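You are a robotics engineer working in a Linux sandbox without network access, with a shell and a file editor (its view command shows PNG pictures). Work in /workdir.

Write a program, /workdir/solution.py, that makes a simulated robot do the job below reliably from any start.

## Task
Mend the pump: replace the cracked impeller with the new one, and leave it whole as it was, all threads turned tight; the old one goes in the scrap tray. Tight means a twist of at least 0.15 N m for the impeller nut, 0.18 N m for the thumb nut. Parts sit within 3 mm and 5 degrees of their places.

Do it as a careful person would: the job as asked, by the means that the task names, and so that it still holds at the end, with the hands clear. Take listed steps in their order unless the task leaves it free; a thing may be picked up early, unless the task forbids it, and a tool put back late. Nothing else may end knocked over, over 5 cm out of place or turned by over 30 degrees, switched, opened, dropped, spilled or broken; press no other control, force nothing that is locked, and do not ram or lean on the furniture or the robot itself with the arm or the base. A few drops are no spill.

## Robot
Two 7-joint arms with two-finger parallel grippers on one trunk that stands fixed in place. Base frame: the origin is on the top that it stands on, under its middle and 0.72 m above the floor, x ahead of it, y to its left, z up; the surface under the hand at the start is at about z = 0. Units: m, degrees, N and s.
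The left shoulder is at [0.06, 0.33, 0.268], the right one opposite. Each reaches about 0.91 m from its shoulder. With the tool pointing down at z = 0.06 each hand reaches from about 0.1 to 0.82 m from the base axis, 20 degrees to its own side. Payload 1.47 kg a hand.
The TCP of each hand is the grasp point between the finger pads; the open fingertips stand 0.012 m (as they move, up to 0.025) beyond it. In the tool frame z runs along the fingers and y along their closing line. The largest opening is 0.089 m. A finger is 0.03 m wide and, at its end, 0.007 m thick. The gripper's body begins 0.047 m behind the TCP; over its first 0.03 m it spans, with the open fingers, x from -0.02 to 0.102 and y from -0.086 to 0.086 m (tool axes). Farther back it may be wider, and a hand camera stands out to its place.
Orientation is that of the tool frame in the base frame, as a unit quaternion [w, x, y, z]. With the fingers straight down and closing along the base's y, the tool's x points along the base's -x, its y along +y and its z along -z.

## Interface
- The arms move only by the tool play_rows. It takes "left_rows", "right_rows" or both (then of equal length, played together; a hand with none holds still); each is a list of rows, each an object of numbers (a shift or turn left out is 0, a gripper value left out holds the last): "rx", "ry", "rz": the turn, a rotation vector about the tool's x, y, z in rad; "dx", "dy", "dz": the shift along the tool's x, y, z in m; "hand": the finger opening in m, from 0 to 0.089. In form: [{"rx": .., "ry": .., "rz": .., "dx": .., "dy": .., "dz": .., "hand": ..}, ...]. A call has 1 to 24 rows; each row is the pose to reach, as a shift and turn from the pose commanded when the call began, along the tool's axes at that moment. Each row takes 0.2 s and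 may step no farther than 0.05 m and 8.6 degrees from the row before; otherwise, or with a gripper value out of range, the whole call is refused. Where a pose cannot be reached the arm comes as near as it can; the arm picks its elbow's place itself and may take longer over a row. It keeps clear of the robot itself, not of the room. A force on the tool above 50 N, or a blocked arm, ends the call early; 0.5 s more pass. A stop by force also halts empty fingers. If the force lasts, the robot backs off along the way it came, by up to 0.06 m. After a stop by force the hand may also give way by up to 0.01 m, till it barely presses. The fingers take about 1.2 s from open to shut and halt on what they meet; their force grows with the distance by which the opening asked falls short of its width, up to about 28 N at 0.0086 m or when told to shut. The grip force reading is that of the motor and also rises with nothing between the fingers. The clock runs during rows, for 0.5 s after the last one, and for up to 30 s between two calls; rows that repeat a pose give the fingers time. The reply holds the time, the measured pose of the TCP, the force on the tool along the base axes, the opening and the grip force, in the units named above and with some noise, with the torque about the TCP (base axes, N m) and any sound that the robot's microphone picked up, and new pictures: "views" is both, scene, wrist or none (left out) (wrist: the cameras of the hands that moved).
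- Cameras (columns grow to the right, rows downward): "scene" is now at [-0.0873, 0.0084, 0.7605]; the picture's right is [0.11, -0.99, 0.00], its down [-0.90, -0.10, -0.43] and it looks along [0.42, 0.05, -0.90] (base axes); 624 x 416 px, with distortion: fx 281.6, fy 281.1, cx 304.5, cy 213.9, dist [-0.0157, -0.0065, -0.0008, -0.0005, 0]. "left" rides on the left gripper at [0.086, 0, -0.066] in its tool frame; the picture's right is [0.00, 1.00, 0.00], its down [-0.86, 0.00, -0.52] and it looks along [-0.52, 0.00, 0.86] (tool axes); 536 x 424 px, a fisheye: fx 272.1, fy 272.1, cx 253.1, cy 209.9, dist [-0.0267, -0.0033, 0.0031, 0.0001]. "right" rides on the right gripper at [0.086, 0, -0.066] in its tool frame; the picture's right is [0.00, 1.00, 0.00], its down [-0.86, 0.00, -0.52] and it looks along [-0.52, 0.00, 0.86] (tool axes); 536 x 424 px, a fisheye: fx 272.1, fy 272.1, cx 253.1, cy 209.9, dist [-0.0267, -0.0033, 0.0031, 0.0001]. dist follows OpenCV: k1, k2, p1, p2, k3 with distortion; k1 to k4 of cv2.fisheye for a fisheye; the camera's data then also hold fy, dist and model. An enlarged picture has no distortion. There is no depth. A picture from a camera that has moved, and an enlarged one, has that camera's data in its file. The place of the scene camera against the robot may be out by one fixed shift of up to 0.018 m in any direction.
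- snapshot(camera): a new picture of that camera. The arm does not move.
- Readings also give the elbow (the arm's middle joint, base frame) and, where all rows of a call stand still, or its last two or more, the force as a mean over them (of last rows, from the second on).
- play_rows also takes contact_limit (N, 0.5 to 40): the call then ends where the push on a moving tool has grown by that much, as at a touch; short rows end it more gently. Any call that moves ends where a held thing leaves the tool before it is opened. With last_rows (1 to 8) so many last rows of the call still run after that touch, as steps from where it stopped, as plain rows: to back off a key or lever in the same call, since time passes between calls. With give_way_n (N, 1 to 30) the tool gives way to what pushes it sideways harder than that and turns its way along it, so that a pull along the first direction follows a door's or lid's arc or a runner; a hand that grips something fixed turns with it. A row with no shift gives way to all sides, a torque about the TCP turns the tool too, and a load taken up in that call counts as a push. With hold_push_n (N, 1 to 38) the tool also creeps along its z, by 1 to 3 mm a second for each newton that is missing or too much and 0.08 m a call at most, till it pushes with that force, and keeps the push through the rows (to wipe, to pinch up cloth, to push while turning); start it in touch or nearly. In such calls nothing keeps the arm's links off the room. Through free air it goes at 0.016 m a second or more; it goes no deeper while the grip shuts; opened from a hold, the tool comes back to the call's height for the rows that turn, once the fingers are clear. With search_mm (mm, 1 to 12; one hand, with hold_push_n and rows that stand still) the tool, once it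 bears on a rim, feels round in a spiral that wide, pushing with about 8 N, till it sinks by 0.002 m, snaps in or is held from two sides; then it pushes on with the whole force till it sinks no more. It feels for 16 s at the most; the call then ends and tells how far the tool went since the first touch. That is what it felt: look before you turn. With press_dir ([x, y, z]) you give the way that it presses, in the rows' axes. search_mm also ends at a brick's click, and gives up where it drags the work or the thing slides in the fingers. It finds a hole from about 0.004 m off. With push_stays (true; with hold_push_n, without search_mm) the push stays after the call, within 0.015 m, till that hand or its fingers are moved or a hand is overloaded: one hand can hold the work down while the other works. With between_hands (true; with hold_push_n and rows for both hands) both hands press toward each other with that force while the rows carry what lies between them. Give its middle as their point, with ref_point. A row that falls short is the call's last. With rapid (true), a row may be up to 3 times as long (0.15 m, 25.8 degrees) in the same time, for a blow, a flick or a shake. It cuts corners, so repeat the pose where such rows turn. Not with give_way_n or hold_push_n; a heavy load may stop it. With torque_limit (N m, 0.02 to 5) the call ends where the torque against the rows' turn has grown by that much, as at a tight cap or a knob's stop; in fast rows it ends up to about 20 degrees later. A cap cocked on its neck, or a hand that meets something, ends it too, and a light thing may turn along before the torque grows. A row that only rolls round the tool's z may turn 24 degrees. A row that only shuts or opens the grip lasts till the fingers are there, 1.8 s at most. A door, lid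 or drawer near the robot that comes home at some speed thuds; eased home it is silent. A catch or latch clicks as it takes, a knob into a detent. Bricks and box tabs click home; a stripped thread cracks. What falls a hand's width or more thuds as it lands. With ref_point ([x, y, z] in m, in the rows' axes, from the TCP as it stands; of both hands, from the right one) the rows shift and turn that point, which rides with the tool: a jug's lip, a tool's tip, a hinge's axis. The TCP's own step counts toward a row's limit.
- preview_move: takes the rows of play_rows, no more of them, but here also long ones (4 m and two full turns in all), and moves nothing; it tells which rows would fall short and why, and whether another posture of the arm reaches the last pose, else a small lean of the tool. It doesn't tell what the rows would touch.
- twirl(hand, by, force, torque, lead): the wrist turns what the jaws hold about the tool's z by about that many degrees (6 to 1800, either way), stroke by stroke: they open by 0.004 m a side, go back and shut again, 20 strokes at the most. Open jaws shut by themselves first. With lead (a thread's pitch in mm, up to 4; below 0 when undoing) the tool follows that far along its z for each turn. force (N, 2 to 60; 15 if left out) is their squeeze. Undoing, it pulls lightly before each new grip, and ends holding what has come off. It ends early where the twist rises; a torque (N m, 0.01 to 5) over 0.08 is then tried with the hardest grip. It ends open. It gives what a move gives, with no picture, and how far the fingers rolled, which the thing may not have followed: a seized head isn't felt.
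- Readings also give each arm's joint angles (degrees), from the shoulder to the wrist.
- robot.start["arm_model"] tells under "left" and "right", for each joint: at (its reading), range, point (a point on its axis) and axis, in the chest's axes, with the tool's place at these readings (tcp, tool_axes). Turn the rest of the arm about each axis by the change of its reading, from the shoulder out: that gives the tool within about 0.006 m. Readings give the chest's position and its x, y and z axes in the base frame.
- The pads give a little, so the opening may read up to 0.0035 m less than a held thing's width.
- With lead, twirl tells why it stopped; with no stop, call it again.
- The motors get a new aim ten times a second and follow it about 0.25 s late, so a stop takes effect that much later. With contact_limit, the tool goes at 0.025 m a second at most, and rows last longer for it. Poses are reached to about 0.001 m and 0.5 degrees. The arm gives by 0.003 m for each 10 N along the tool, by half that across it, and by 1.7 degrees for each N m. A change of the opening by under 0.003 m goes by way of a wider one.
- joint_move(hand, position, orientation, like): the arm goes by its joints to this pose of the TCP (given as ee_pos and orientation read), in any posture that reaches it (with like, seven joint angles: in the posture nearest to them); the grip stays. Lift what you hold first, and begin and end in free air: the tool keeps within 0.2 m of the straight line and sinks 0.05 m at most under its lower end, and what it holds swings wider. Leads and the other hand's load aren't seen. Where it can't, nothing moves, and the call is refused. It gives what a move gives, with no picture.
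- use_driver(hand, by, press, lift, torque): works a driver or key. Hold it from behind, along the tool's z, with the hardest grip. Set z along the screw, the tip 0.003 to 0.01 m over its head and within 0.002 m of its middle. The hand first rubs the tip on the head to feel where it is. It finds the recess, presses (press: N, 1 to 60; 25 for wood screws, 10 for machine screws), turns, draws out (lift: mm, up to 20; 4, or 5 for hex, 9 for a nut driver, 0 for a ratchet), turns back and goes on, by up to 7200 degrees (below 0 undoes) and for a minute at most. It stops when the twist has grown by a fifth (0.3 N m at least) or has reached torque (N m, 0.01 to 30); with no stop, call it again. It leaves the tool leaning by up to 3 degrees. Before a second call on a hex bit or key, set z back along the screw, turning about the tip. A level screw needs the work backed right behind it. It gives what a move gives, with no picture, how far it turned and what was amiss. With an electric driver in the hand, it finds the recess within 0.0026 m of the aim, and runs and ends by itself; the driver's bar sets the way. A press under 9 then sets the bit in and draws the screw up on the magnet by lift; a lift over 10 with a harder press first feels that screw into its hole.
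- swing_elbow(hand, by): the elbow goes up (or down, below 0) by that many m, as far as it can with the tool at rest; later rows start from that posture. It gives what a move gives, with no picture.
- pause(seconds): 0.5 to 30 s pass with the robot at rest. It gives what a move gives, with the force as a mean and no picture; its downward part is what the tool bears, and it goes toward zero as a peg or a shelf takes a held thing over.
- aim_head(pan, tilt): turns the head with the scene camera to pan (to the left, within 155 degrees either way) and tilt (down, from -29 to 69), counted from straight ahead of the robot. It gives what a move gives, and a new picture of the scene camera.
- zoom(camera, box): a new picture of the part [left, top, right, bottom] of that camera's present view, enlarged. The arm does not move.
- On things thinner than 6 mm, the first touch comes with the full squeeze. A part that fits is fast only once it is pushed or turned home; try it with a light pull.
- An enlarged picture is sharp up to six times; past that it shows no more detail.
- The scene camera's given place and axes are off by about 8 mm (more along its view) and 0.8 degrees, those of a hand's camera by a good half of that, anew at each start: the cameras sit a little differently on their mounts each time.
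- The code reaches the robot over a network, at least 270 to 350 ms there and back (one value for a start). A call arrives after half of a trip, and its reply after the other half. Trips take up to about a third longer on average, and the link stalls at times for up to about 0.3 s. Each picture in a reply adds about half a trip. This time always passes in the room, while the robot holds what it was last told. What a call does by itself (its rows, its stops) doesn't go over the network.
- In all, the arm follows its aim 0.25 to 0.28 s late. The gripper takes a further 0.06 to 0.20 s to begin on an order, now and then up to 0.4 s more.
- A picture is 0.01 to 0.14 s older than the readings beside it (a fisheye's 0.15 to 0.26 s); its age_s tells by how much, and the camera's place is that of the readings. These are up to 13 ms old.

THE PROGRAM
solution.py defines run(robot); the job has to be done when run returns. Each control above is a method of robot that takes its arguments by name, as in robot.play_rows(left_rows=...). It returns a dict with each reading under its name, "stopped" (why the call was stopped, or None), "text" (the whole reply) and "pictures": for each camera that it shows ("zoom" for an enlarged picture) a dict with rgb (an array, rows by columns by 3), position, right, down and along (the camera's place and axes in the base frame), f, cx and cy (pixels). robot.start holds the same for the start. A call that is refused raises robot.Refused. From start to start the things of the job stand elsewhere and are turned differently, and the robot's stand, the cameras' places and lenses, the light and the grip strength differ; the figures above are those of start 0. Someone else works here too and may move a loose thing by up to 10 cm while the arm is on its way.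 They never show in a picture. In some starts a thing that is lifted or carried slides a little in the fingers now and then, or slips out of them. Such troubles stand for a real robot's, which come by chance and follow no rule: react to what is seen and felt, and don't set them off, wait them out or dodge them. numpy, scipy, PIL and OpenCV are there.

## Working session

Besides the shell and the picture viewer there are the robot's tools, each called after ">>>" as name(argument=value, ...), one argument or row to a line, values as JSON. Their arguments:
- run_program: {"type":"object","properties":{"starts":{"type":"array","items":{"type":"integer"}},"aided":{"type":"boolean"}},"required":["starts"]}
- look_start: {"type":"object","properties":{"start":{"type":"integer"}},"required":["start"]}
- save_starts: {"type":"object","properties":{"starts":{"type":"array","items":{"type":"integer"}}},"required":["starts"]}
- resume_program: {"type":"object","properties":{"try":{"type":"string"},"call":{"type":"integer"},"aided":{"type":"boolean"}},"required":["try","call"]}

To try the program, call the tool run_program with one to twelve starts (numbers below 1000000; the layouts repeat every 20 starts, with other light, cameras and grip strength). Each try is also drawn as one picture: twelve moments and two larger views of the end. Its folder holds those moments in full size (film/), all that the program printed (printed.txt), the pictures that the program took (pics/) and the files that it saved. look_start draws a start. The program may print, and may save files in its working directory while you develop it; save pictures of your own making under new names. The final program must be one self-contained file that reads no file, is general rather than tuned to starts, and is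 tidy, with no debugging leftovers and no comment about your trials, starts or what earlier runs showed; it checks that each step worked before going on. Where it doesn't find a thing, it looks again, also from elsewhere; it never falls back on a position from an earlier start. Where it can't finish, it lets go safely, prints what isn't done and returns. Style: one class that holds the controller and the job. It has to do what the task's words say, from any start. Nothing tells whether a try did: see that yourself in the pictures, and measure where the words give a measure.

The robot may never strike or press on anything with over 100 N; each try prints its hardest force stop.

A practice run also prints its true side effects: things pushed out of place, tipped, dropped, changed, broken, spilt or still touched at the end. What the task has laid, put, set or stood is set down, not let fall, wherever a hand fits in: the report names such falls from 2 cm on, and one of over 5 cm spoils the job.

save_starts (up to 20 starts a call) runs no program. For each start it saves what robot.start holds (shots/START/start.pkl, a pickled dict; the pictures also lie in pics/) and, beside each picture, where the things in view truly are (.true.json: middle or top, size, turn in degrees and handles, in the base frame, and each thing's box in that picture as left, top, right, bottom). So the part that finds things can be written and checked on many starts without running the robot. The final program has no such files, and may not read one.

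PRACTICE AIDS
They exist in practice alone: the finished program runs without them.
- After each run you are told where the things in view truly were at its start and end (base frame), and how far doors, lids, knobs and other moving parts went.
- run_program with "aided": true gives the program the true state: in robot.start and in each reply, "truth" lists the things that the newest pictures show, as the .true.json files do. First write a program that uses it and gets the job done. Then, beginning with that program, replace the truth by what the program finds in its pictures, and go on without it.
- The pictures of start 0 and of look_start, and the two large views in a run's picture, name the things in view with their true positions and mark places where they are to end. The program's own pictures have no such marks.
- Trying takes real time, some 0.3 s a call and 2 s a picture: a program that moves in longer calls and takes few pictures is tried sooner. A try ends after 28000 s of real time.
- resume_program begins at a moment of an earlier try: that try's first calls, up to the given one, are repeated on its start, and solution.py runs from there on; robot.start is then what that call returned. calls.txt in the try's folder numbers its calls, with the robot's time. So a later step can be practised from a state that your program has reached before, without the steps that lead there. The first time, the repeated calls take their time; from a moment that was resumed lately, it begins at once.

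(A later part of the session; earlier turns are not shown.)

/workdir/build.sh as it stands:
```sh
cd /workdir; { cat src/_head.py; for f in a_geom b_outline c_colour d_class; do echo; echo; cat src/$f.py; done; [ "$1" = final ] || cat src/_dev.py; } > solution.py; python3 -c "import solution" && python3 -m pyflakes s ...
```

>>> run_program(
  starts=[701,703,705,709,711,712,716,719,727,728,730,735],
)

```text
start 701: the program ran to its end; ended at 1277 s after 539 calls; force stops 0; side effects: none; picture: runs/035_start701/film.png
truly, at the start (base frame, m): new impeller middle [0.204, -0.136, 0.015], turned -175.0 degrees; impeller guard middle [0.17, 0.113, 0.117], turned -135.0 degrees; impeller nut middle [0.17, 0.113, 0.12], turned -135.0 degrees; thumb nut middle [0.214, 0.158, 0.149], turned -135.0 degrees; thumb nut middle [0.125, 0.069, 0.149], turned -135.0 degrees; cracked impeller middle [0.168, 0.111, 0.095], turned -135.0 degrees; pump scrap top [0.449, 0.371, 0.004], turned -135.0 degrees; scrap tray middle [0.449, 0.371, 0.015], turned -135.0 degrees; leaflet middle [0.559, 0.14, 0.133], turned -145.0 degrees
truly, at the end (base frame, m): new impeller middle [0.168, 0.111, 0.095], turned -136.0 degrees; impeller guard middle [0.28, -0.028, 0.044], turned -96.0 degrees; impeller nut middle [0.17, 0.113, 0.12], turned -137.0 degrees; thumb nut middle [0.32, 0.21, 0.01], turned -160.0 degrees; thumb nut middle [0.179, -0.049, 0.01], turned 41.0 degrees; cracked impeller middle [0.456, 0.369, 0.019], turned 5.0 degrees; pump scrap top [0.449, 0.371, 0.004], turned -135.0 degrees; leaflet middle [0.559, 0.14, 0.133], turned -145.0 degrees; scrap tray middle [0.449, 0.371, 0.015], turned -135.0 degrees
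measured troubles 1

start 703: the program ran to its end; ended at 1304 s after 567 calls; force stops 0; side effects: none; picture: runs/035_start703/film.png
truly, at the start (base frame, m): new impeller middle [0.245, -0.116, 0.015], turned -5.0 degrees; impeller guard middle [0.276, 0.148, 0.117], turned -135.0 degrees; impeller nut middle [0.276, 0.148, 0.12], turned -135.0 degrees; thumb nut middle [0.32, 0.193, 0.149], turned -135.0 degrees; thumb nut middle [0.231, 0.104, 0.149], turned -135.0 degrees; cracked impeller middle [0.274, 0.147, 0.095], turned -135.0 degrees; pump scrap top [0.555, 0.407, 0.004], turned -135.0 degrees; leaflet middle [0.64, 0.053, 0.133], turned -118.0 degrees; scrap tray middle [0.555, 0.407, 0.015], turned -135.0 degrees
truly, at the end (base frame, m): new impeller middle [0.279, 0.148, 0.095], turned -15.0 degrees; impeller guard middle [0.341, -0.009, 0.044], turned -131.0 degrees; impeller nut middle [0.276, 0.148, 0.12], turned -88.0 degrees; thumb nut middle [0.439, 0.13, 0.01], turned 111.0 degrees; thumb nut middle [0.201, -0.009, 0.01], turned -22.0 degrees; cracked impeller middle [0.555, 0.411, 0.019], turned -171.0 degrees; pump scrap top [0.555, 0.407, 0.004], turned -135.0 degrees; leaflet middle [0.64, 0.053, 0.133], turned -118.0 degrees; scrap tray middle [0.555, 0.407, 0.015], turned -135.0 degrees
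measured troubles 1

start 705: the program ran to its end; ended at 1222 s after 521 calls; force stops 0; side effects: none; picture: runs/035_start705/film.png
truly, at the start (base frame, m): new impeller middle [0.195, -0.09, 0.015], turned 141.0 degrees; impeller guard middle [0.24, 0.113, 0.117], turned -135.0 degrees; impeller nut middle [0.24, 0.113, 0.12], turned -135.0 degrees; thumb nut middle [0.285, 0.158, 0.149], turned -135.0 degrees; thumb nut middle [0.196, 0.069, 0.149], turned -135.0 degrees; cracked impeller middle [0.239, 0.111, 0.095], turned -135.0 degrees; pump scrap top [0.52, 0.371, 0.004], turned -135.0 degrees; scrap tray middle [0.52, 0.371, 0.015], turned -135.0 degrees
truly, at the end (base frame, m): new impeller middle [0.24, 0.116, 0.095], turned 106.0 degrees; impeller guard middle [0.28, -0.048, 0.044], turned -113.0 degrees; impeller nut middle [0.24, 0.113, 0.12], turned 94.0 degrees; thumb nut middle [0.362, -0.029, 0.01], turned -98.0 degrees; thumb nut middle [0.181, -0.049, 0.01], turned 80.0 degrees; cracked impeller middle [0.529, 0.372, 0.019], turned 5.0 degrees; pump scrap top [0.52, 0.371, 0.004], turned -135.0 degrees; leaflet middle [0.636, 0.131, 0.133], turned -152.0 degrees; scrap tray middle [0.52, 0.371, 0.015], turned -135.0 degrees
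measured troubles 0

start 709: the program ran to its end; ended at 1398 s after 612 calls; force stops 0; side effects: none; picture: runs/035_start709/film.png
truly, at the start (base frame, m): new impeller middle [0.107, 0.09, 0.015], turned -131.0 degrees; impeller guard middle [0.24, 0.184, 0.117], turned -135.0 degrees; impeller nut middle [0.24, 0.184, 0.12], turned -135.0 degrees; thumb nut middle [0.285, 0.228, 0.149], turned -135.0 degrees; thumb nut middle [0.196, 0.139, 0.149], turned -135.0 degrees; cracked impeller middle [0.239, 0.182, 0.095], turned -135.0 degrees; pump scrap top [0.52, 0.442, 0.004], turned -135.0 degrees; leaflet middle [0.553, 0.093, 0.133], turned -134.0 degrees; scrap tray middle [0.52, 0.442, 0.015], turned -135.0 degrees
truly, at the end (base frame, m): new impeller middle [0.239, 0.182, 0.095], turned -135.0 degrees; impeller guard middle [0.381, 0.131, 0.044], turned -140.0 degrees; impeller nut middle [0.24, 0.184, 0.12], turned -60.0 degrees; thumb nut middle [0.281, -0.011, 0.01], turned -7.0 degrees; thumb nut middle [0.2, 0.01, 0.01], turned -114.0 degrees; cracked impeller middle [0.518, 0.435, 0.019], turned -167.0 degrees; pump scrap top [0.52, 0.442, 0.004], turned -135.0 degrees; leaflet middle [0.553, 0.093, 0.133], turned -134.0 degrees; scrap tray middle [0.52, 0.442, 0.015], turned -135.0 degrees
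measured troubles 2

start 711: the program ran to its end; ended at 1217 s after 503 calls; force stops 0; side effects: none; picture: runs/035_start711/film.png
truly, at the start (base frame, m): new impeller middle [0.211, -0.122, 0.015], turned 101.0 degrees; impeller guard middle [0.24, 0.113, 0.117], turned -135.0 degrees; impeller nut middle [0.24, 0.113, 0.12], turned -135.0 degrees; thumb nut middle [0.285, 0.158, 0.149], turned -135.0 degrees; thumb nut middle [0.196, 0.069, 0.149], turned -135.0 degrees; cracked impeller middle [0.239, 0.111, 0.095], turned -135.0 degrees; pump scrap top [0.52, 0.371, 0.004], turned -135.0 degrees; leaflet middle [0.604, 0.15, 0.133], turned -142.0 degrees; scrap tray middle [0.52, 0.371, 0.015], turned -135.0 degrees
truly, at the end (base frame, m): new impeller middle [0.24, 0.116, 0.095], turned 103.0 degrees; impeller guard middle [0.26, -0.13, 0.044], turned 180.0 degrees; impeller nut middle [0.24, 0.113, 0.12], turned 93.0 degrees; thumb nut middle [0.32, -0.049, 0.01], turned 125.0 degrees; thumb nut middle [0.18, -0.049, 0.01], turned -22.0 degrees; cracked impeller middle [0.527, 0.373, 0.019], turned 5.0 degrees; pump scrap top [0.52, 0.371, 0.004], turned -135.0 degrees; leaflet middle [0.604, 0.15, 0.133], turned -142.0 degrees; scrap tray middle [0.52, 0.371, 0.015], turned -135.0 degrees
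measured troubles 0

start 712: the program ran to its end; ended at 1445 s after 614 calls; force stops 0; side effects: none; picture: runs/035_start712/film.png
truly, at the start (base frame, m): new impeller middle [0.244, -0.166, 0.015], turned -138.0 degrees; impeller guard middle [0.24, 0.113, 0.117], turned -135.0 degrees; impeller nut middle [0.24, 0.113, 0.12], turned -135.0 degrees; thumb nut middle [0.285, 0.158, 0.149], turned -135.0 degrees; thumb nut middle [0.196, 0.069, 0.149], turned -135.0 degrees; cracked impeller middle [0.239, 0.111, 0.095], turned -135.0 degrees; pump scrap top [0.52, 0.371, 0.004], turned -135.0 degrees; leaflet middle [0.638, 0.122, 0.133], turned -149.0 degrees; scrap tray middle [0.52, 0.371, 0.015], turned -135.0 degrees
truly, at the end (base frame, m): new impeller middle [0.239, 0.112, 0.095], turned -135.0 degrees; impeller guard middle [0.401, 0.151, 0.044], turned -125.0 degrees; impeller nut middle [0.24, 0.113, 0.12], turned 99.0 degrees; thumb nut middle [0.319, -0.059, 0.01], turned 157.0 degrees; thumb nut middle [0.18, -0.051, 0.01], turned -24.0 degrees; cracked impeller middle [0.519, 0.369, 0.019], turned 5.0 degrees; pump scrap top [0.52, 0.371, 0.004], turned -135.0 degrees; leaflet middle [0.638, 0.122, 0.133], turned -149.0 degrees; scrap tray middle [0.52, 0.371, 0.015], turned -135.0 degrees
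measured troubles 1

start 716: the program ran to its end; ended at 1250 s after 517 calls; force stops 0; side effects: none; picture: runs/035_start716/film.png
truly, at the start (base frame, m): new impeller middle [0.27, 0.284, 0.015], turned 9.0 degrees; impeller guard middle [0.17, 0.113, 0.117], turned -135.0 degrees; impeller nut middle [0.17, 0.113, 0.12], turned -135.0 degrees; thumb nut middle [0.214, 0.158, 0.149], turned -135.0 degrees; thumb nut middle [0.125, 0.069, 0.149], turned -135.0 degrees; cracked impeller middle [0.168, 0.111, 0.095], turned -135.0 degrees; pump scrap top [0.449, 0.371, 0.004], turned -135.0 degrees; leaflet middle [0.488, 0.09, 0.133], turned -148.0 degrees; scrap tray middle [0.449, 0.371, 0.015], turned -135.0 degrees
truly, at the end (base frame, m): new impeller middle [0.172, 0.113, 0.095], turned -16.0 degrees; impeller guard middle [0.262, -0.13, 0.044], turned 165.0 degrees; impeller nut middle [0.17, 0.113, 0.12], turned -113.0 degrees; thumb nut middle [0.32, 0.211, 0.01], turned -158.0 degrees; thumb nut middle [0.18, -0.049, 0.01], turned 20.0 degrees; cracked impeller middle [0.451, 0.368, 0.019], turned 5.0 degrees; pump scrap top [0.449, 0.371, 0.004], turned -135.0 degrees; leaflet middle [0.488, 0.09, 0.133], turned -148.0 degrees; scrap tray middle [0.449, 0.371, 0.015], turned -135.0 degrees
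measured troubles 0

start 719: the program ran to its end; ended at 1282 s after 538 calls; force stops 0; side effects: none; picture: runs/035_start719/film.png
truly, at the start (base frame, m): new impeller middle [0.229, -0.014, 0.015], turned -152.0 degrees; impeller guard middle [0.24, 0.2, 0.117], turned -90.0 degrees; impeller nut middle [0.24, 0.2, 0.12], turned -90.0 degrees; thumb nut middle [0.24, 0.263, 0.149], turned -90.0 degrees; thumb nut middle [0.24, 0.137, 0.149], turned -90.0 degrees; cracked impeller middle [0.24, 0.197, 0.095], turned -90.0 degrees; pump scrap top [0.255, 0.58, 0.004], turned -90.0 degrees; leaflet middle [0.503, 0.447, 0.133], turned -110.0 degrees; scrap tray middle [0.255, 0.58, 0.015], turned -90.0 degrees
truly, at the end (base frame, m): new impeller middle [0.24, 0.197, 0.095], turned -90.0 degrees; impeller guard middle [0.361, 0.03, 0.044], turned -145.0 degrees; impeller nut middle [0.24, 0.2, 0.12], turned -83.0 degrees; thumb nut middle [0.38, 0.13, 0.01], turned 129.0 degrees; thumb nut middle [0.241, 0.01, 0.01], turned 28.0 degrees; cracked impeller middle [0.263, 0.586, 0.019], turned 52.0 degrees; pump scrap top [0.255, 0.58, 0.004], turned -90.0 degrees; leaflet middle [0.503, 0.447, 0.133], turned -110.0 degrees; scrap tray middle [0.255, 0.58, 0.015], turned -90.0 degrees
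measured troubles 1

start 727: the program ran to its end; ended at 1230 s after 512 calls; force stops 0; side effects: none; picture: runs/035_start727/film.png
truly, at the start (base frame, m): new impeller middle [0.22, -0.13, 0.015], turned -46.0 degrees; impeller guard middle [0.205, 0.148, 0.117], turned -135.0 degrees; impeller nut middle [0.205, 0.148, 0.12], turned -135.0 degrees; thumb nut middle [0.25, 0.193, 0.149], turned -135.0 degrees; thumb nut middle [0.161, 0.104, 0.149], turned -135.0 degrees; cracked impeller middle [0.203, 0.147, 0.095], turned -135.0 degrees; pump scrap top [0.484, 0.407, 0.004], turned -135.0 degrees; scrap tray middle [0.484, 0.407, 0.015], turned -135.0 degrees; leaflet middle [0.564, 0.222, 0.133], turned -133.0 degrees
truly, at the end (base frame, m): new impeller middle [0.208, 0.147, 0.095], turned -15.0 degrees; impeller guard middle [0.242, -0.069, 0.044], turned -170.0 degrees; impeller nut middle [0.205, 0.148, 0.12], turned 99.0 degrees; thumb nut middle [0.321, 0.01, 0.01], turned 135.0 degrees; thumb nut middle [0.16, -0.009, 0.01], turned -28.0 degrees; cracked impeller middle [0.489, 0.406, 0.019], turned 40.0 degrees; pump scrap top [0.484, 0.407, 0.004], turned -135.0 degrees; leaflet middle [0.564, 0.222, 0.133], turned -133.0 degrees; scrap tray middle [0.484, 0.407, 0.015], turned -135.0 degrees
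measured troubles 0

start 728: the program ran to its end; ended at 1243 s after 510 calls; force stops 0; side effects: none; picture: runs/035_start728/film.png
truly, at the start (base frame, m): new impeller middle [0.174, -0.038, 0.015], turned 56.0 degrees; impeller guard middle [0.205, 0.148, 0.117], turned -135.0 degrees; impeller nut middle [0.205, 0.148, 0.12], turned -135.0 degrees; thumb nut middle [0.25, 0.193, 0.149], turned -135.0 degrees; thumb nut middle [0.161, 0.104, 0.149], turned -135.0 degrees; cracked impeller middle [0.203, 0.147, 0.095], turned -135.0 degrees; pump scrap top [0.484, 0.407, 0.004], turned -135.0 degrees; leaflet middle [0.553, 0.152, 0.133], turned -135.0 degrees; scrap tray middle [0.484, 0.407, 0.015], turned -135.0 degrees
truly, at the end (base frame, m): new impeller middle [0.207, 0.148, 0.095], turned -15.0 degrees; impeller guard middle [0.221, -0.109, 0.044], turned -171.0 degrees; impeller nut middle [0.205, 0.148, 0.12], turned 95.0 degrees; thumb nut middle [0.28, -0.03, 0.01], turned -140.0 degrees; thumb nut middle [0.159, -0.01, 0.01], turned 163.0 degrees; cracked impeller middle [0.485, 0.405, 0.019], turned 10.0 degrees; pump scrap top [0.484, 0.407, 0.004], turned -135.0 degrees; leaflet middle [0.553, 0.152, 0.133], turned -135.0 degrees; scrap tray middle [0.484, 0.407, 0.015], turned -135.0 degrees
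measured troubles 0

start 730: the program ran to its end; ended at 1529 s after 668 calls; force stops 0; side effects: none; picture: runs/035_start730/film.png
truly, at the start (base frame, m): new impeller middle [0.214, -0.057, 0.015], turned -42.0 degrees; impeller guard middle [0.24, 0.2, 0.117], turned -90.0 degrees; impeller nut middle [0.24, 0.2, 0.12], turned -90.0 degrees; thumb nut middle [0.24, 0.263, 0.149], turned -90.0 degrees; thumb nut middle [0.24, 0.137, 0.149], turned -90.0 degrees; cracked impeller middle [0.24, 0.197, 0.095], turned -90.0 degrees; pump scrap top [0.255, 0.58, 0.004], turned -90.0 degrees; leaflet middle [0.502, 0.398, 0.133], turned -78.0 degrees
truly, at the end (base frame, m): new impeller middle [0.24, 0.197, 0.095], turned -89.0 degrees; impeller guard middle [0.36, 0.03, 0.044], turned -145.0 degrees; impeller nut middle [0.24, 0.2, 0.12], turned 127.0 degrees; thumb nut middle [0.38, 0.131, 0.01], turned 128.0 degrees; thumb nut middle [0.24, 0.009, 0.01], turned 65.0 degrees; cracked impeller middle [0.25, 0.572, 0.019], turned 52.0 degrees; pump scrap top [0.255, 0.58, 0.004], turned -90.0 degrees; leaflet middle [0.502, 0.398, 0.133], turned -78.0 degrees; scrap tray middle [0.255, 0.58, 0.015], turned -90.0 degrees
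measured troubles 2

start 735: the program ran to its end; ended at 1321 s after 543 calls; force stops 0; side effects: none; picture: runs/035_start735/film.png
truly, at the start (base frame, m): new impeller middle [0.121, -0.04, 0.015], turned 117.0 degrees; impeller guard middle [0.219, -0.205, 0.117], turned 135.0 degrees; impeller nut middle [0.219, -0.205, 0.12], turned 135.0 degrees; thumb nut middle [0.264, -0.25, 0.149], turned 135.0 degrees; thumb nut middle [0.175, -0.161, 0.149], turned 135.0 degrees; cracked impeller middle [0.217, -0.203, 0.095], turned 135.0 degrees; pump scrap top [0.477, -0.484, 0.004], turned 135.0 degrees; leaflet middle [0.223, -0.627, 0.133], turned 131.0 degrees; scrap tray middle [0.477, -0.484, 0.015], turned 135.0 degrees
truly, at the end (base frame, m): new impeller middle [0.221, -0.205, 0.095], turned 15.0 degrees; impeller guard middle [0.32, -0.091, 0.044], turned 92.0 degrees; impeller nut middle [0.219, -0.205, 0.12], turned 157.0 degrees; thumb nut middle [0.38, -0.171, 0.01], turned -100.0 degrees; thumb nut middle [0.239, -0.051, 0.01], turned -125.0 degrees; cracked impeller middle [0.478, -0.484, 0.019], turned 99.0 degrees; pump scrap top [0.477, -0.484, 0.004], turned 135.0 degrees; scrap tray middle [0.477, -0.484, 0.015], turned 135.0 degrees; leaflet middle [0.223, -0.627, 0.133], turned 131.0 degrees
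measured troubles 0
```

```bash
cd /workdir; ls -d runs/035_* | head -20; grep -hE "^(UNDO|ONWARD|The pump is|Not done)" runs/035_*/log.txt | cut -c1-200
```

```text
runs/035_start701
runs/035_start703
runs/035_start705
runs/035_start709
runs/035_start711
runs/035_start712
runs/035_start716
runs/035_start719
runs/035_start727
runs/035_start728
runs/035_start730
runs/035_start735
The pump is mended.
ONWARD near thumb nut True 6.7
UNDO near thumb nut [-0.27, -0.19, -0.2, -0.13, -0.13, -0.06, -0.11, -0.13, -0.1]
ONWARD far thumb nut True -0.0
UNDO far thumb nut [-0.3, -0.36, -0.31, -0.26, -0.13, -0.17, -0.28, -0.26, -0.2]
ONWARD impeller nut True 0.2
UNDO impeller nut [-0.32, -0.16, -0.27, -0.23, -0.14, -0.2, -0.32, -0.24, -0.4]
The pump is mended.
ONWARD near thumb nut True 0.4
UNDO near thumb nut [-0.19, -0.19, -0.28, -0.07, -0.13, -0.04, -0.1, -0.04, -0.08]
ONWARD far thumb nut True 0.7
UNDO far thumb nut [-0.18, -0.25, -0.25, -0.13, -0.14, -0.16, -0.24, -0.26, -0.26]
ONWARD impeller nut True 0.2
UNDO impeller nut [-0.26, -0.25, -0.24, -0.2, -0.27, -0.33, -0.44, -0.44, -0.47]
The pump is mended.
ONWARD near thumb nut True 5.1
UNDO near thumb nut [-0.39, -0.37, -0.27, -0.23, -0.3, -0.21, -0.31, -0.19, -0.15]
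ONWARD far thumb nut True 0.4
UNDO far thumb nut [-0.29, -0.29, -0.23, 0.0, -0.15, -0.14, -0.19, -0.22, -0.04]
ONWARD impeller nut True 0.4
UNDO impeller nut [-0.04, 0.06, -0.05, -0.21, -0.18, -0.16, -0.14, -0.04, -0.09]
The pump is mended.
ONWARD near thumb nut True 0.4
UNDO near thumb nut [-0.07, -0.29, -0.25, -0.28, -0.1, -0.07, -0.26, -0.2, -0.03]
ONWARD far thumb nut True 0.9
UNDO far thumb nut [-0.39, -0.2, -0.23, -0.14, -0.22, -0.24, -0.18, -0.17, -0.13]
ONWARD impeller nut True 0.8
UNDO impeller nut [-0.05, 0.0, -0.14, -0.09, 0.06, -0.03, 0.07, 0.04, 0.03]
The pump is mended.
ONWARD near thumb nut True 0.7
UNDO near thumb nut [-0.16, -0.09, -0.09, -0.04, -0.14, -0.06, -0.19, -0.07, -0.16]
ONWARD far thumb nut True 0.2
UNDO far thumb nut [-0.26, -0.2, -0.24, -0.21, -0.14, -0.2, -0.23, -0.16, -0.2]
ONWARD impeller nut True 1.4
UNDO impeller nut [-0.33, -0.44, -0.41, -0.4, -0.43, -0.29, -0.4, -0.29, -0.39]
The pump is mended.
ONWARD near thumb nut True 1.2
UNDO near thumb nut [-0.13, -0.18, -0.22, -0.25, -0.21, -0.21, -0.14, -0.14, -0.13]
ONWARD far thumb nut True 0.8
UNDO far thumb nut [-0.07, -0.07, -0.01, 0.0, 0.01, -0.09, -0.17, -0.15, -0.14]
ONWARD impeller nut True 1.7
UNDO impeller nut [-0.11, -0.25, -0.21, -0.18, -0.03, -0.17, -0.18, -0.1, -0.05]
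The pump is mended.
ONWARD near thumb nut True 0.5
UNDO near thumb nut [-0.35, -0.46, -0.42, -0.22, -0.15, -0.35, -0.27, -0.24, -0.19]
ONWARD far thumb nut True 6.3
UNDO far thumb nut [-0.2, -0.18, -0.17, -0.21, -0.06, -0.11, -0.06, -0.11, -0.04]
ONWARD impeller nut True 5.9
UNDO impeller nut [-0.34, -0.18, -0.27, -0.22, -0.28, -0.2, -0.21, -0.17, -0.21]
The pump is mended.
ONWARD near thumb nut True 1.1
UNDO near thumb nut [-0.2, -0.13, -0.06, -0.14, -0.13, -0.05, -0.11, 0.0, -0.01]
ONWARD far thumb nut True 0.4
UNDO far thumb nut [-0.16, -0.24, -0.08, -0.2, -0.23, -0.14, -0.16, -0.09, -0.14]
ONWARD impeller nut True 0.9
UNDO impeller nut [-0.3, -0.45, -0.45, -0.38, -0.43, -0.29, -0.24, -0.34, -0.29]
The pump is mended.
ONWARD near thumb nut True 5.5
UNDO near thumb nut [-0.18, -0.17, 0.0, -0.08, -0.07, -0.01, -0.01, 0.05, 0.02]
ONWARD far thumb nut True 12.8
UNDO far thumb nut [-0.25, -0.24, -0.25, -0.27, -0.2, -0.16, -0.14, -0.15, -0.2]
ONWARD impeller nut True 0.8
UNDO impeller nut [-0.16, -0.17, -0.23, -0.18, -0.05, -0.09, -0.07, -0.08, -0.08]
The pump is mended.
ONWARD near thumb nut True 0.4
UNDO near thumb nut [-0.09, -0.1, 0.02, -0.13, -0.14, -0.25, -0.2, -0.2, -0.13]
ONWARD far thumb nut True 0.6
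UNDO far thumb nut [-0.07, 0.0, -0.13, -0.12, -0.23, -0.23, -0.21, -0.18, -0.09]
ONWARD impeller nut True 1.5
UNDO impeller nut [-0.21, -0.18, -0.12, -0.1, -0.07, 0.01, -0.01, 0.03, 0.04]
The pump is mended.
ONWARD near thumb nut True 0.3
UNDO near thumb nut [-0.08, -0.07, -0.02, -0.14, -0.2, -0.15, -0.18, -0.14, -0.12]
ONWARD far thumb nut True 0.1
UNDO far thumb nut [-0.12, -0.23, -0.3, -0.38, -0.41, -0.27, -0.3, -0.26, -0.15]
ONWARD impeller nut True 0.2
UNDO impeller nut [-0.09, -0.07, -0.17, -0.18, -0.2, -0.23, -0.28, -0.24, -0.21]
The pump is mended.
ONWARD near thumb nut True 0.7
UNDO near thumb nut [-0.34, -0.18, -0.07, -0.17, -0.19, -0.12, -0.14, -0.09, -0.08]
ONWARD far thumb nut True 0.1
UNDO far thumb nut [-0.07, -0.09, -0.04, -0.16, -0.19, -0.21, -0.2, -0.12, -0.11]
ONWARD impeller nut True 1.0
UNDO impeller nut [-0.28, -0.23, -0.22, -0.15, -0.18, -0.12, 0.0, -0.12, -0.07]
```

```bash
cd /workdir; cat src/_exp5.py; grep -n "def " src/d_class.py | cut -c1-110
```

```text
class Exp(Dev):
    def measure(self, nut):
        self.back_off(); self.over_seat(nut, self.worker); self.grasp(nut)
        self.feel(); t0 = self.reading[self.hand + '_ft_torque'][2]; out = []
        for k in range(9):
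            self.move(turn=1.5, grip=0, turn_pace=1); out.append(round(self.reading[self.hand + '_ft_torque'][2] - t0, 2))
        print('UNDO', nut.name, out)
    def holds(self, nut, twist):
        self.back_off(); self.over_seat(nut, self.worker); self.grasp(nut); y = self.yaw
        s = self.move(turn=-30, grip=0, turn_pace=1.5, torque_limit=twist)
        print('ONWARD', nut.name, s, round(y - self.yaw, 1))
    def run(self):
        super().run()
        for nut in self.thumb_nuts: self.holds(nut, 0.18); self.measure(nut)
        for part in (*self.thumb_nuts, self.guard): self.attempt('again ' + part.name, self.remove, (part,))
        self.holds(self.cap_nut, 0.15); self.measure(self.cap_nut); self.back_off(); print('measured')
Dev = Exp
1:def link_angles(reach, z):
9:def tool_frame(yaw, tilt=0):
14:def straightened(pose, tilt):
19:def largest(mask):
25:def depth_inside(mask):
30:def cells(x, y):
36:def bench_top(bare, pump, tray):
48:def unseen_heights(unseen):
55:def leaflet_heights(heights, pump):
71:def new_part(name, shape, colour, seat_z, **more):
83:    def __init__(self, robot):
105:    def run(self):
120:    def attempt(self, label, step, arguments):
134:    def remove(self, part):
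145:    def sight_shaft(self):
151:    def install(self, part):
167:    def scrap(self):
177:    def make_room(self, part):
192:    def stand_clear(self):
199:    def held(self):
203:    def tcp(self):
207:    def gap(self):
211:    def force(self):
215:    def base(self):
218:    def tool_axes(self):
221:    def command(self, name, **arguments):
229:    def note_stop(self):
236:    def check_hold(self, stopped):
244:    def feel(self):
251:    def move(self, shift=(0, 0, 0), turn=0, tilt=0, grip=None, pace=0.02, turn_pace=22, about=None, **limi
278:    def lift(self, rise, **options):
281:    def lower(self, z, limit=5, pace=0.005):
285:    def centre(self, place):
293:    def back_off(self, least=0):
306:    def wrist_yaw(self, place, yaw=None, period=360):
311:    def joint_move(self, hand, position, axes, joints):
318:    def swing_to(self, pose):
331:    def ready_pose(self):
335:    def raise_arms(self):
347:    def use(self, hand):
355:    def between(self, start, goal, shares):
364:    def route(self, start, goal):
386:    def travel(self, goal):
399:    def travel_over(self, pose, leeway=0.0):
419:    def map_room(self):
425:    def map_obstacles(self, target=None):
433:        def add(middle, heading, half, radius, top, explains=0.0, wall=1):
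472:    def clearance(self, poses, tilt=0, hand=None, opening=None):
507:    def free_height(self, pose, room):
512:    def roomiest_yaw(self, place, z, yaws=None):
521:    def turn_range(self, z):
538:    def view_of(self, picture, camera):
545:    def wide_view(self, reply, camera):
562:    def unblocked(view, points):
569:    def note_bench(self, view):
579:    def head_views(self):
584:    def hand_view(self):
587:    def views_from_above(self, place):
594:    def close_picture(self, middle, radius):
608:    def trace(self, part, guess, reach, sweep=0):
620:    def locate(self, part, guess, reach, sweep=0):
629:    def seen_in_place(self, part, shift, turn):
641:    def set_pump(self, studs):
651:    def survey(self):
666:    def calibrate(self):
686:        def misses(unknown):
691:        def costs(unknown):
719:    def lookalikes(self, thing):
727:    def candidates(self, view, thing):
744:    def search_views(self):
757:    def hands_for(self, place, first, slack=0.0):
766:    def tray_pose(self):
770:    def hover(self, thing, hand):
789:    def approach(self, thing, hand):
804:    def inspect(self, thing, place):
830:    def floor_at(self, place):
834:    def find(self, thing):
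847:    def visit(self, thing, hand=None):
865:    def grasp(self, part):
875:    def shut_on(self, part, tcp, slack):
885:    def take(self, part):
890:    def draw_out(self, part):
899:    def pick_up(self, part, hand):
913:    def askew_grips(self, part, foot, axis):
952:    def reach_for(self, part, foot, axis):
966:    def rescue(self, part, foot, axes):
985:    def free_spot(self, shared, tilt):
1026:    def lay_down(self, shared=False, tilts=(0,)):
1040:    def set_down(self, place, floor):
1062:    def over_seat(self, part, hand):
1079:    def take_off(self, part, hand):
1089:    def give_way(self, force):
1093:    def line_up(self, part):
1106:    def slide_on(self, part):
1127:    def on_thread(self, rest):
1135:    def unscrew(self, nut):
1154:    def feel_in(self):
1160:    def start_thread(self, nut):
1179:    def screw_on(self, nut):
1196:    def tighten(self, nut):
1206:def run(robot):
```

```bash
cd /workdir; sed -n 1120,1210p src/d_class.py; sed -n 80,200p src/d_class.py
```

```text
            self.move(turn=wiggle * (0.3 if part is self.guard else 1))
        else:
            raise RuntimeError(f"the {part.name} does not go home")
        part.where = "loose"

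    # Threads

    def on_thread(self, rest):
        """Whether a light pull on the gripped nut is resisted."""
        for rise in (0.003, 0.002, 0.002):
            self.lift(rise)
            if self.force[2] - rest[2] < -4:
                return True
        return False

    def unscrew(self, nut):
        """Undo a nut stroke by stroke; ends gripping it, free of its thread."""
        low, high = nut.stroke = self.turn_range(nut.seat[2] + nut.depth)
        rest = self.feel()
        self.move(turn=low - self.yaw)
        self.grasp(nut)
        nut.where = "loose"
        for _ in range(int(MOST_TURNS * 360 / (high - low))):
            rise = nut.pitch * (high - low) / 360
            self.move((0, 0, rise), high - low, grip=0)
            nut.pose[2] += rise
            if abs(self.gap - nut.width) > 0.004:
                nut.where = "lost"
                raise RuntimeError(f"the {nut.name} is no longer between the fingers")
            if nut.pose[2] > nut.seat[2] + nut.entry / 2 and not self.on_thread(rest):
                return
            self.move((0, 0, nut.pose[2] + nut.depth - self.aim[2]), low - high, grip=nut.width + 0.012)
        raise RuntimeError(f"the {nut.name} does not come off")

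    def feel_in(self):
        """Press the held nut on the end of its thread and feel round till it drops over it."""
        reply = self.command("play_rows", **{self.hand + "_rows": [{"dz": 0}] * 3}, hold_push_n=8, search_mm=3)
        self.note_stop()
        self.check_hold(reply["stopped"])

    def start_thread(self, nut):
        """Set the held nut on its thread and turn it till a light pull no longer takes it off."""
        self.line_up(nut)
        (low, high), rest, axis = nut.stroke, self.force, nut.seat[:2]
        entry = nut.seat[2] + nut.depth + nut.entry
        for tries in range(4):
            self.move(turn=high - self.yaw, about=axis)
            if not self.lower(entry - 0.008, 6, 0.003):
                raise RuntimeError(f"the {nut.name} did not meet its thread")
            if tries or self.tcp[2] > entry + 0.0015:
                self.feel_in()
            fall = 0.001 + nut.pitch * (high - low) / 360
            self.move((0, 0, -fall), low - self.yaw, about=axis, torque_limit=0.1)
            nut.pose = np.array([*axis, min(self.tcp[2], entry) - nut.depth, 0])
            if self.on_thread(rest):
                nut.where = "loose"
                return
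        raise RuntimeError(f"the {nut.name} does not start on its thread")

    def screw_on(self, nut):
        """Start the held nut on its thread, run it down and turn it tight."""
        self.start_thread(nut)
        low, high = nut.stroke
        self.move(grip=nut.width + 0.012)
        self.swing_to(np.array([*nut.seat[:2], nut.pose[2] + nut.depth, self.yaw]))
        for _ in range(int(MOST_TURNS * 360 / (high - low))):
            z = max(nut.pose[2], nut.seat[2]) + nut.depth
            self.move((0, 0, z - self.aim[2]), high - self.yaw, grip=nut.width + 0.012)
            fall = min(nut.pitch * (high - low) / 360, z - nut.depth - nut.seat[2])
            stopped = self.move((0, 0, -fall), low - high, grip=nut.width - 0.004, torque_limit=SEATED_TWIST)
            left = nut.pose[2] - nut.seat[2] - nut.pitch * (high - self.yaw) / 360
            nut.pose[2] = nut.seat[2] + max(left, -0.002)
            if left < (0.003 if stopped else -0.002) and self.tighten(nut):
                return
        raise RuntimeError(f"the {nut.name} does not come tight")

    def tighten(self, nut):
        """Turn the nut slowly with the hardest grip; then tell whether, gripped anew, it withstands its twist."""
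        low, high = nut.stroke
        for twist, turn in ((MOST_TWIST, 60), (nut.twist, 45)):
            self.move(grip=nut.width + 0.012)
            self.swing_to(np.array([*nut.seat[:2], nut.seat[2] + nut.depth, (low + high + turn) / 2]))
            withstood = self.move(turn=-turn, grip=0, turn_pace=3, torque_limit=twist)
        return withstood


def run(robot):
    PumpRepair(robot).run()
    `where` (pump, loose, hand, bench, unsure or lost) lets the step be taken up again from the state that it left.
    """

    def __init__(self, robot):
        self.robot = robot
        self.reading = dict(robot.start)
        self.hand = self.worker = self.helper = None
        self.raised = set()
        self.aim, self.yaw, self.tilt = np.zeros(3), 0.0, 0.0
        self.mounts = {}
        self.views, self.bad_spots, self.hemmed_in = [], [], None
        self.bare, self.fixed = np.zeros(GRID.shape[:2], bool), np.zeros(GRID.shape[:2])
        self.heights = self.levels = self.room = self.elbow_room = None
        self.thumb_nuts = [new_part(f"{side} thumb nut", "thumb nut", "brass", 0.14, pitch=0.00125, twist=0.26)
                           for side in ("near", "far")]
        self.guard = new_part("guard", "guard", "blue", PUMP_TOP)
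        self.cap_nut = new_part("impeller nut", "cap nut", "red", 0.11, pitch=0.001, twist=0.22)
        self.old = new_part("cracked impeller", "impeller", "tan", 0.08)
        self.new = new_part("new impeller", "impeller", "white", 0.08)
        self.tray = new_part("scrap tray", "tray", "orange", 0)
        self.new.where = self.tray.where = "lost"
        self.things = [*self.thumb_nuts, self.guard, self.cap_nut, self.old, self.new, self.tray]

    # The job

    def run(self):
        steps = [("find the pump", self.survey, ()), ("measure the pump", self.calibrate, ()),
                 ("find the new impeller", self.visit, (self.new,))]
        steps += [(f"take off the {part.name}", self.remove, (part,))
                  for part in (*self.thumb_nuts, self.guard, self.cap_nut)]
        steps += [("see how the shaft is turned", self.sight_shaft, ()),
                  ("put the cracked impeller in the scrap tray", self.scrap, ())]
        steps += [(f"fit the {part.name}", self.install, (part,))
                  for part in (self.new, self.cap_nut, self.guard, *self.thumb_nuts)]
        while steps and self.attempt(*steps[0]):
            steps.pop(0)
        if not self.attempt("bring the hands clear", self.stand_clear, ()):
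            steps.append(("bring the hands clear",))
        print("Not done: " + "; ".join(step[0] for step in steps) if steps else "The pump is mended.")

    def attempt(self, label, step, arguments):
        self.hemmed_in = None
        for _ in range(TRIES):
            try:
                self.back_off()
                if self.hemmed_in:
                    self.make_room(self.hemmed_in)
                step(*arguments)
                print(f"Done: {label}")
                return True
            except (RuntimeError, LookupError, np.linalg.LinAlgError) as trouble:
                print(f"Trouble in '{label}': {trouble}")
        return False

    def remove(self, part):
        if part.where == "pump":
            self.over_seat(part, self.worker)
            self.seen_in_place(part, 0.004, 10)
        if part.where in ON_PUMP:
            self.take_off(part, self.worker)
        if part.where == "hand":
            self.lay_down()
        else:
            self.visit(part)

    def sight_shaft(self):
        """The shaft's six flats leave the blades two ways to point; the new ones are to point as the old ones do."""
        self.over_seat(self.old, self.worker)
        turn = self.seen_in_place(self.old, 0.004, 60)[3] - self.old.seat[3]
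        self.new.seat[3] = self.old.pose[3] = self.old.seat[3] + 60 * np.rint(turn / 60)

    def install(self, part):
        self.pick_up(part, self.worker)
        if hasattr(part, "pitch"):
            self.screw_on(part)
        else:
            self.slide_on(part)
        self.back_off()
        error = wrap(part.seat[3] - self.seen_in_place(part, 0.002, 14)[3], part.period)
        if abs(error) > 2:
            # The impeller has some play on its shaft.
            self.grasp(part)
            self.move(turn=error, turn_pace=3, torque_limit=0.2)
            self.back_off()
            self.seen_in_place(part, 0.002, 3.5)
        part.where, part.pose = "pump", part.seat.copy()

    def scrap(self):
        self.lay_down()
        self.visit(self.tray)
        self.pick_up(self.old, self.hand)
        self.visit(self.tray)
        self.set_down(self.tray.pose[:2], TRAY_FLOOR)
        self.visit(self.tray, self.hand)
        if apart(self.tray.pose, self.old.pose) > 0.03:
            raise RuntimeError("the cracked impeller is not seen in the tray")

    def make_room(self, part):
        """The fingers did not get at this part: see where its neighbours are by now, and move a close one away."""
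        self.lay_down()
        for other in sorted(self.things, key=lambda thing: -thing.height):
            if other is part or other.where in ON_PUMP or other.pose is None:
                continue
            close = other.extent + max(part.radius, 0.028)
            if apart(other.pose, part.pose) < close + 0.11:
                self.visit(other)
            if apart(other.pose, part.pose) < close and other not in (self.old, self.tray):
                self.pick_up(other, self.hand)
                self.lay_down()
                break
        self.hemmed_in = None

    def stand_clear(self):
        self.lay_down()
        self.raise_arms()

    # Readings

    @property
    def held(self):
        return next((part for part in self.things if part.where == "hand"), None)
```

```bash
cd /workdir; bash build.sh final; grep -c DEV solution.py; awk 'length>120' solution.py; wc -l solution.py; python3 -m pyflakes solution.py 2>&1 | head; python3 -c "import solution; print('ok')"; grep -nE "open\(|pickle|truth|imwrite|\.save" solution.py; grep -c "^class " solution.py; grep -n "^class " solution.py
```

```text
1626 solution.py
0
1626 solution.py
python3.13: No module named pyflakes
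ok
1
495:class PumpRepair:
```

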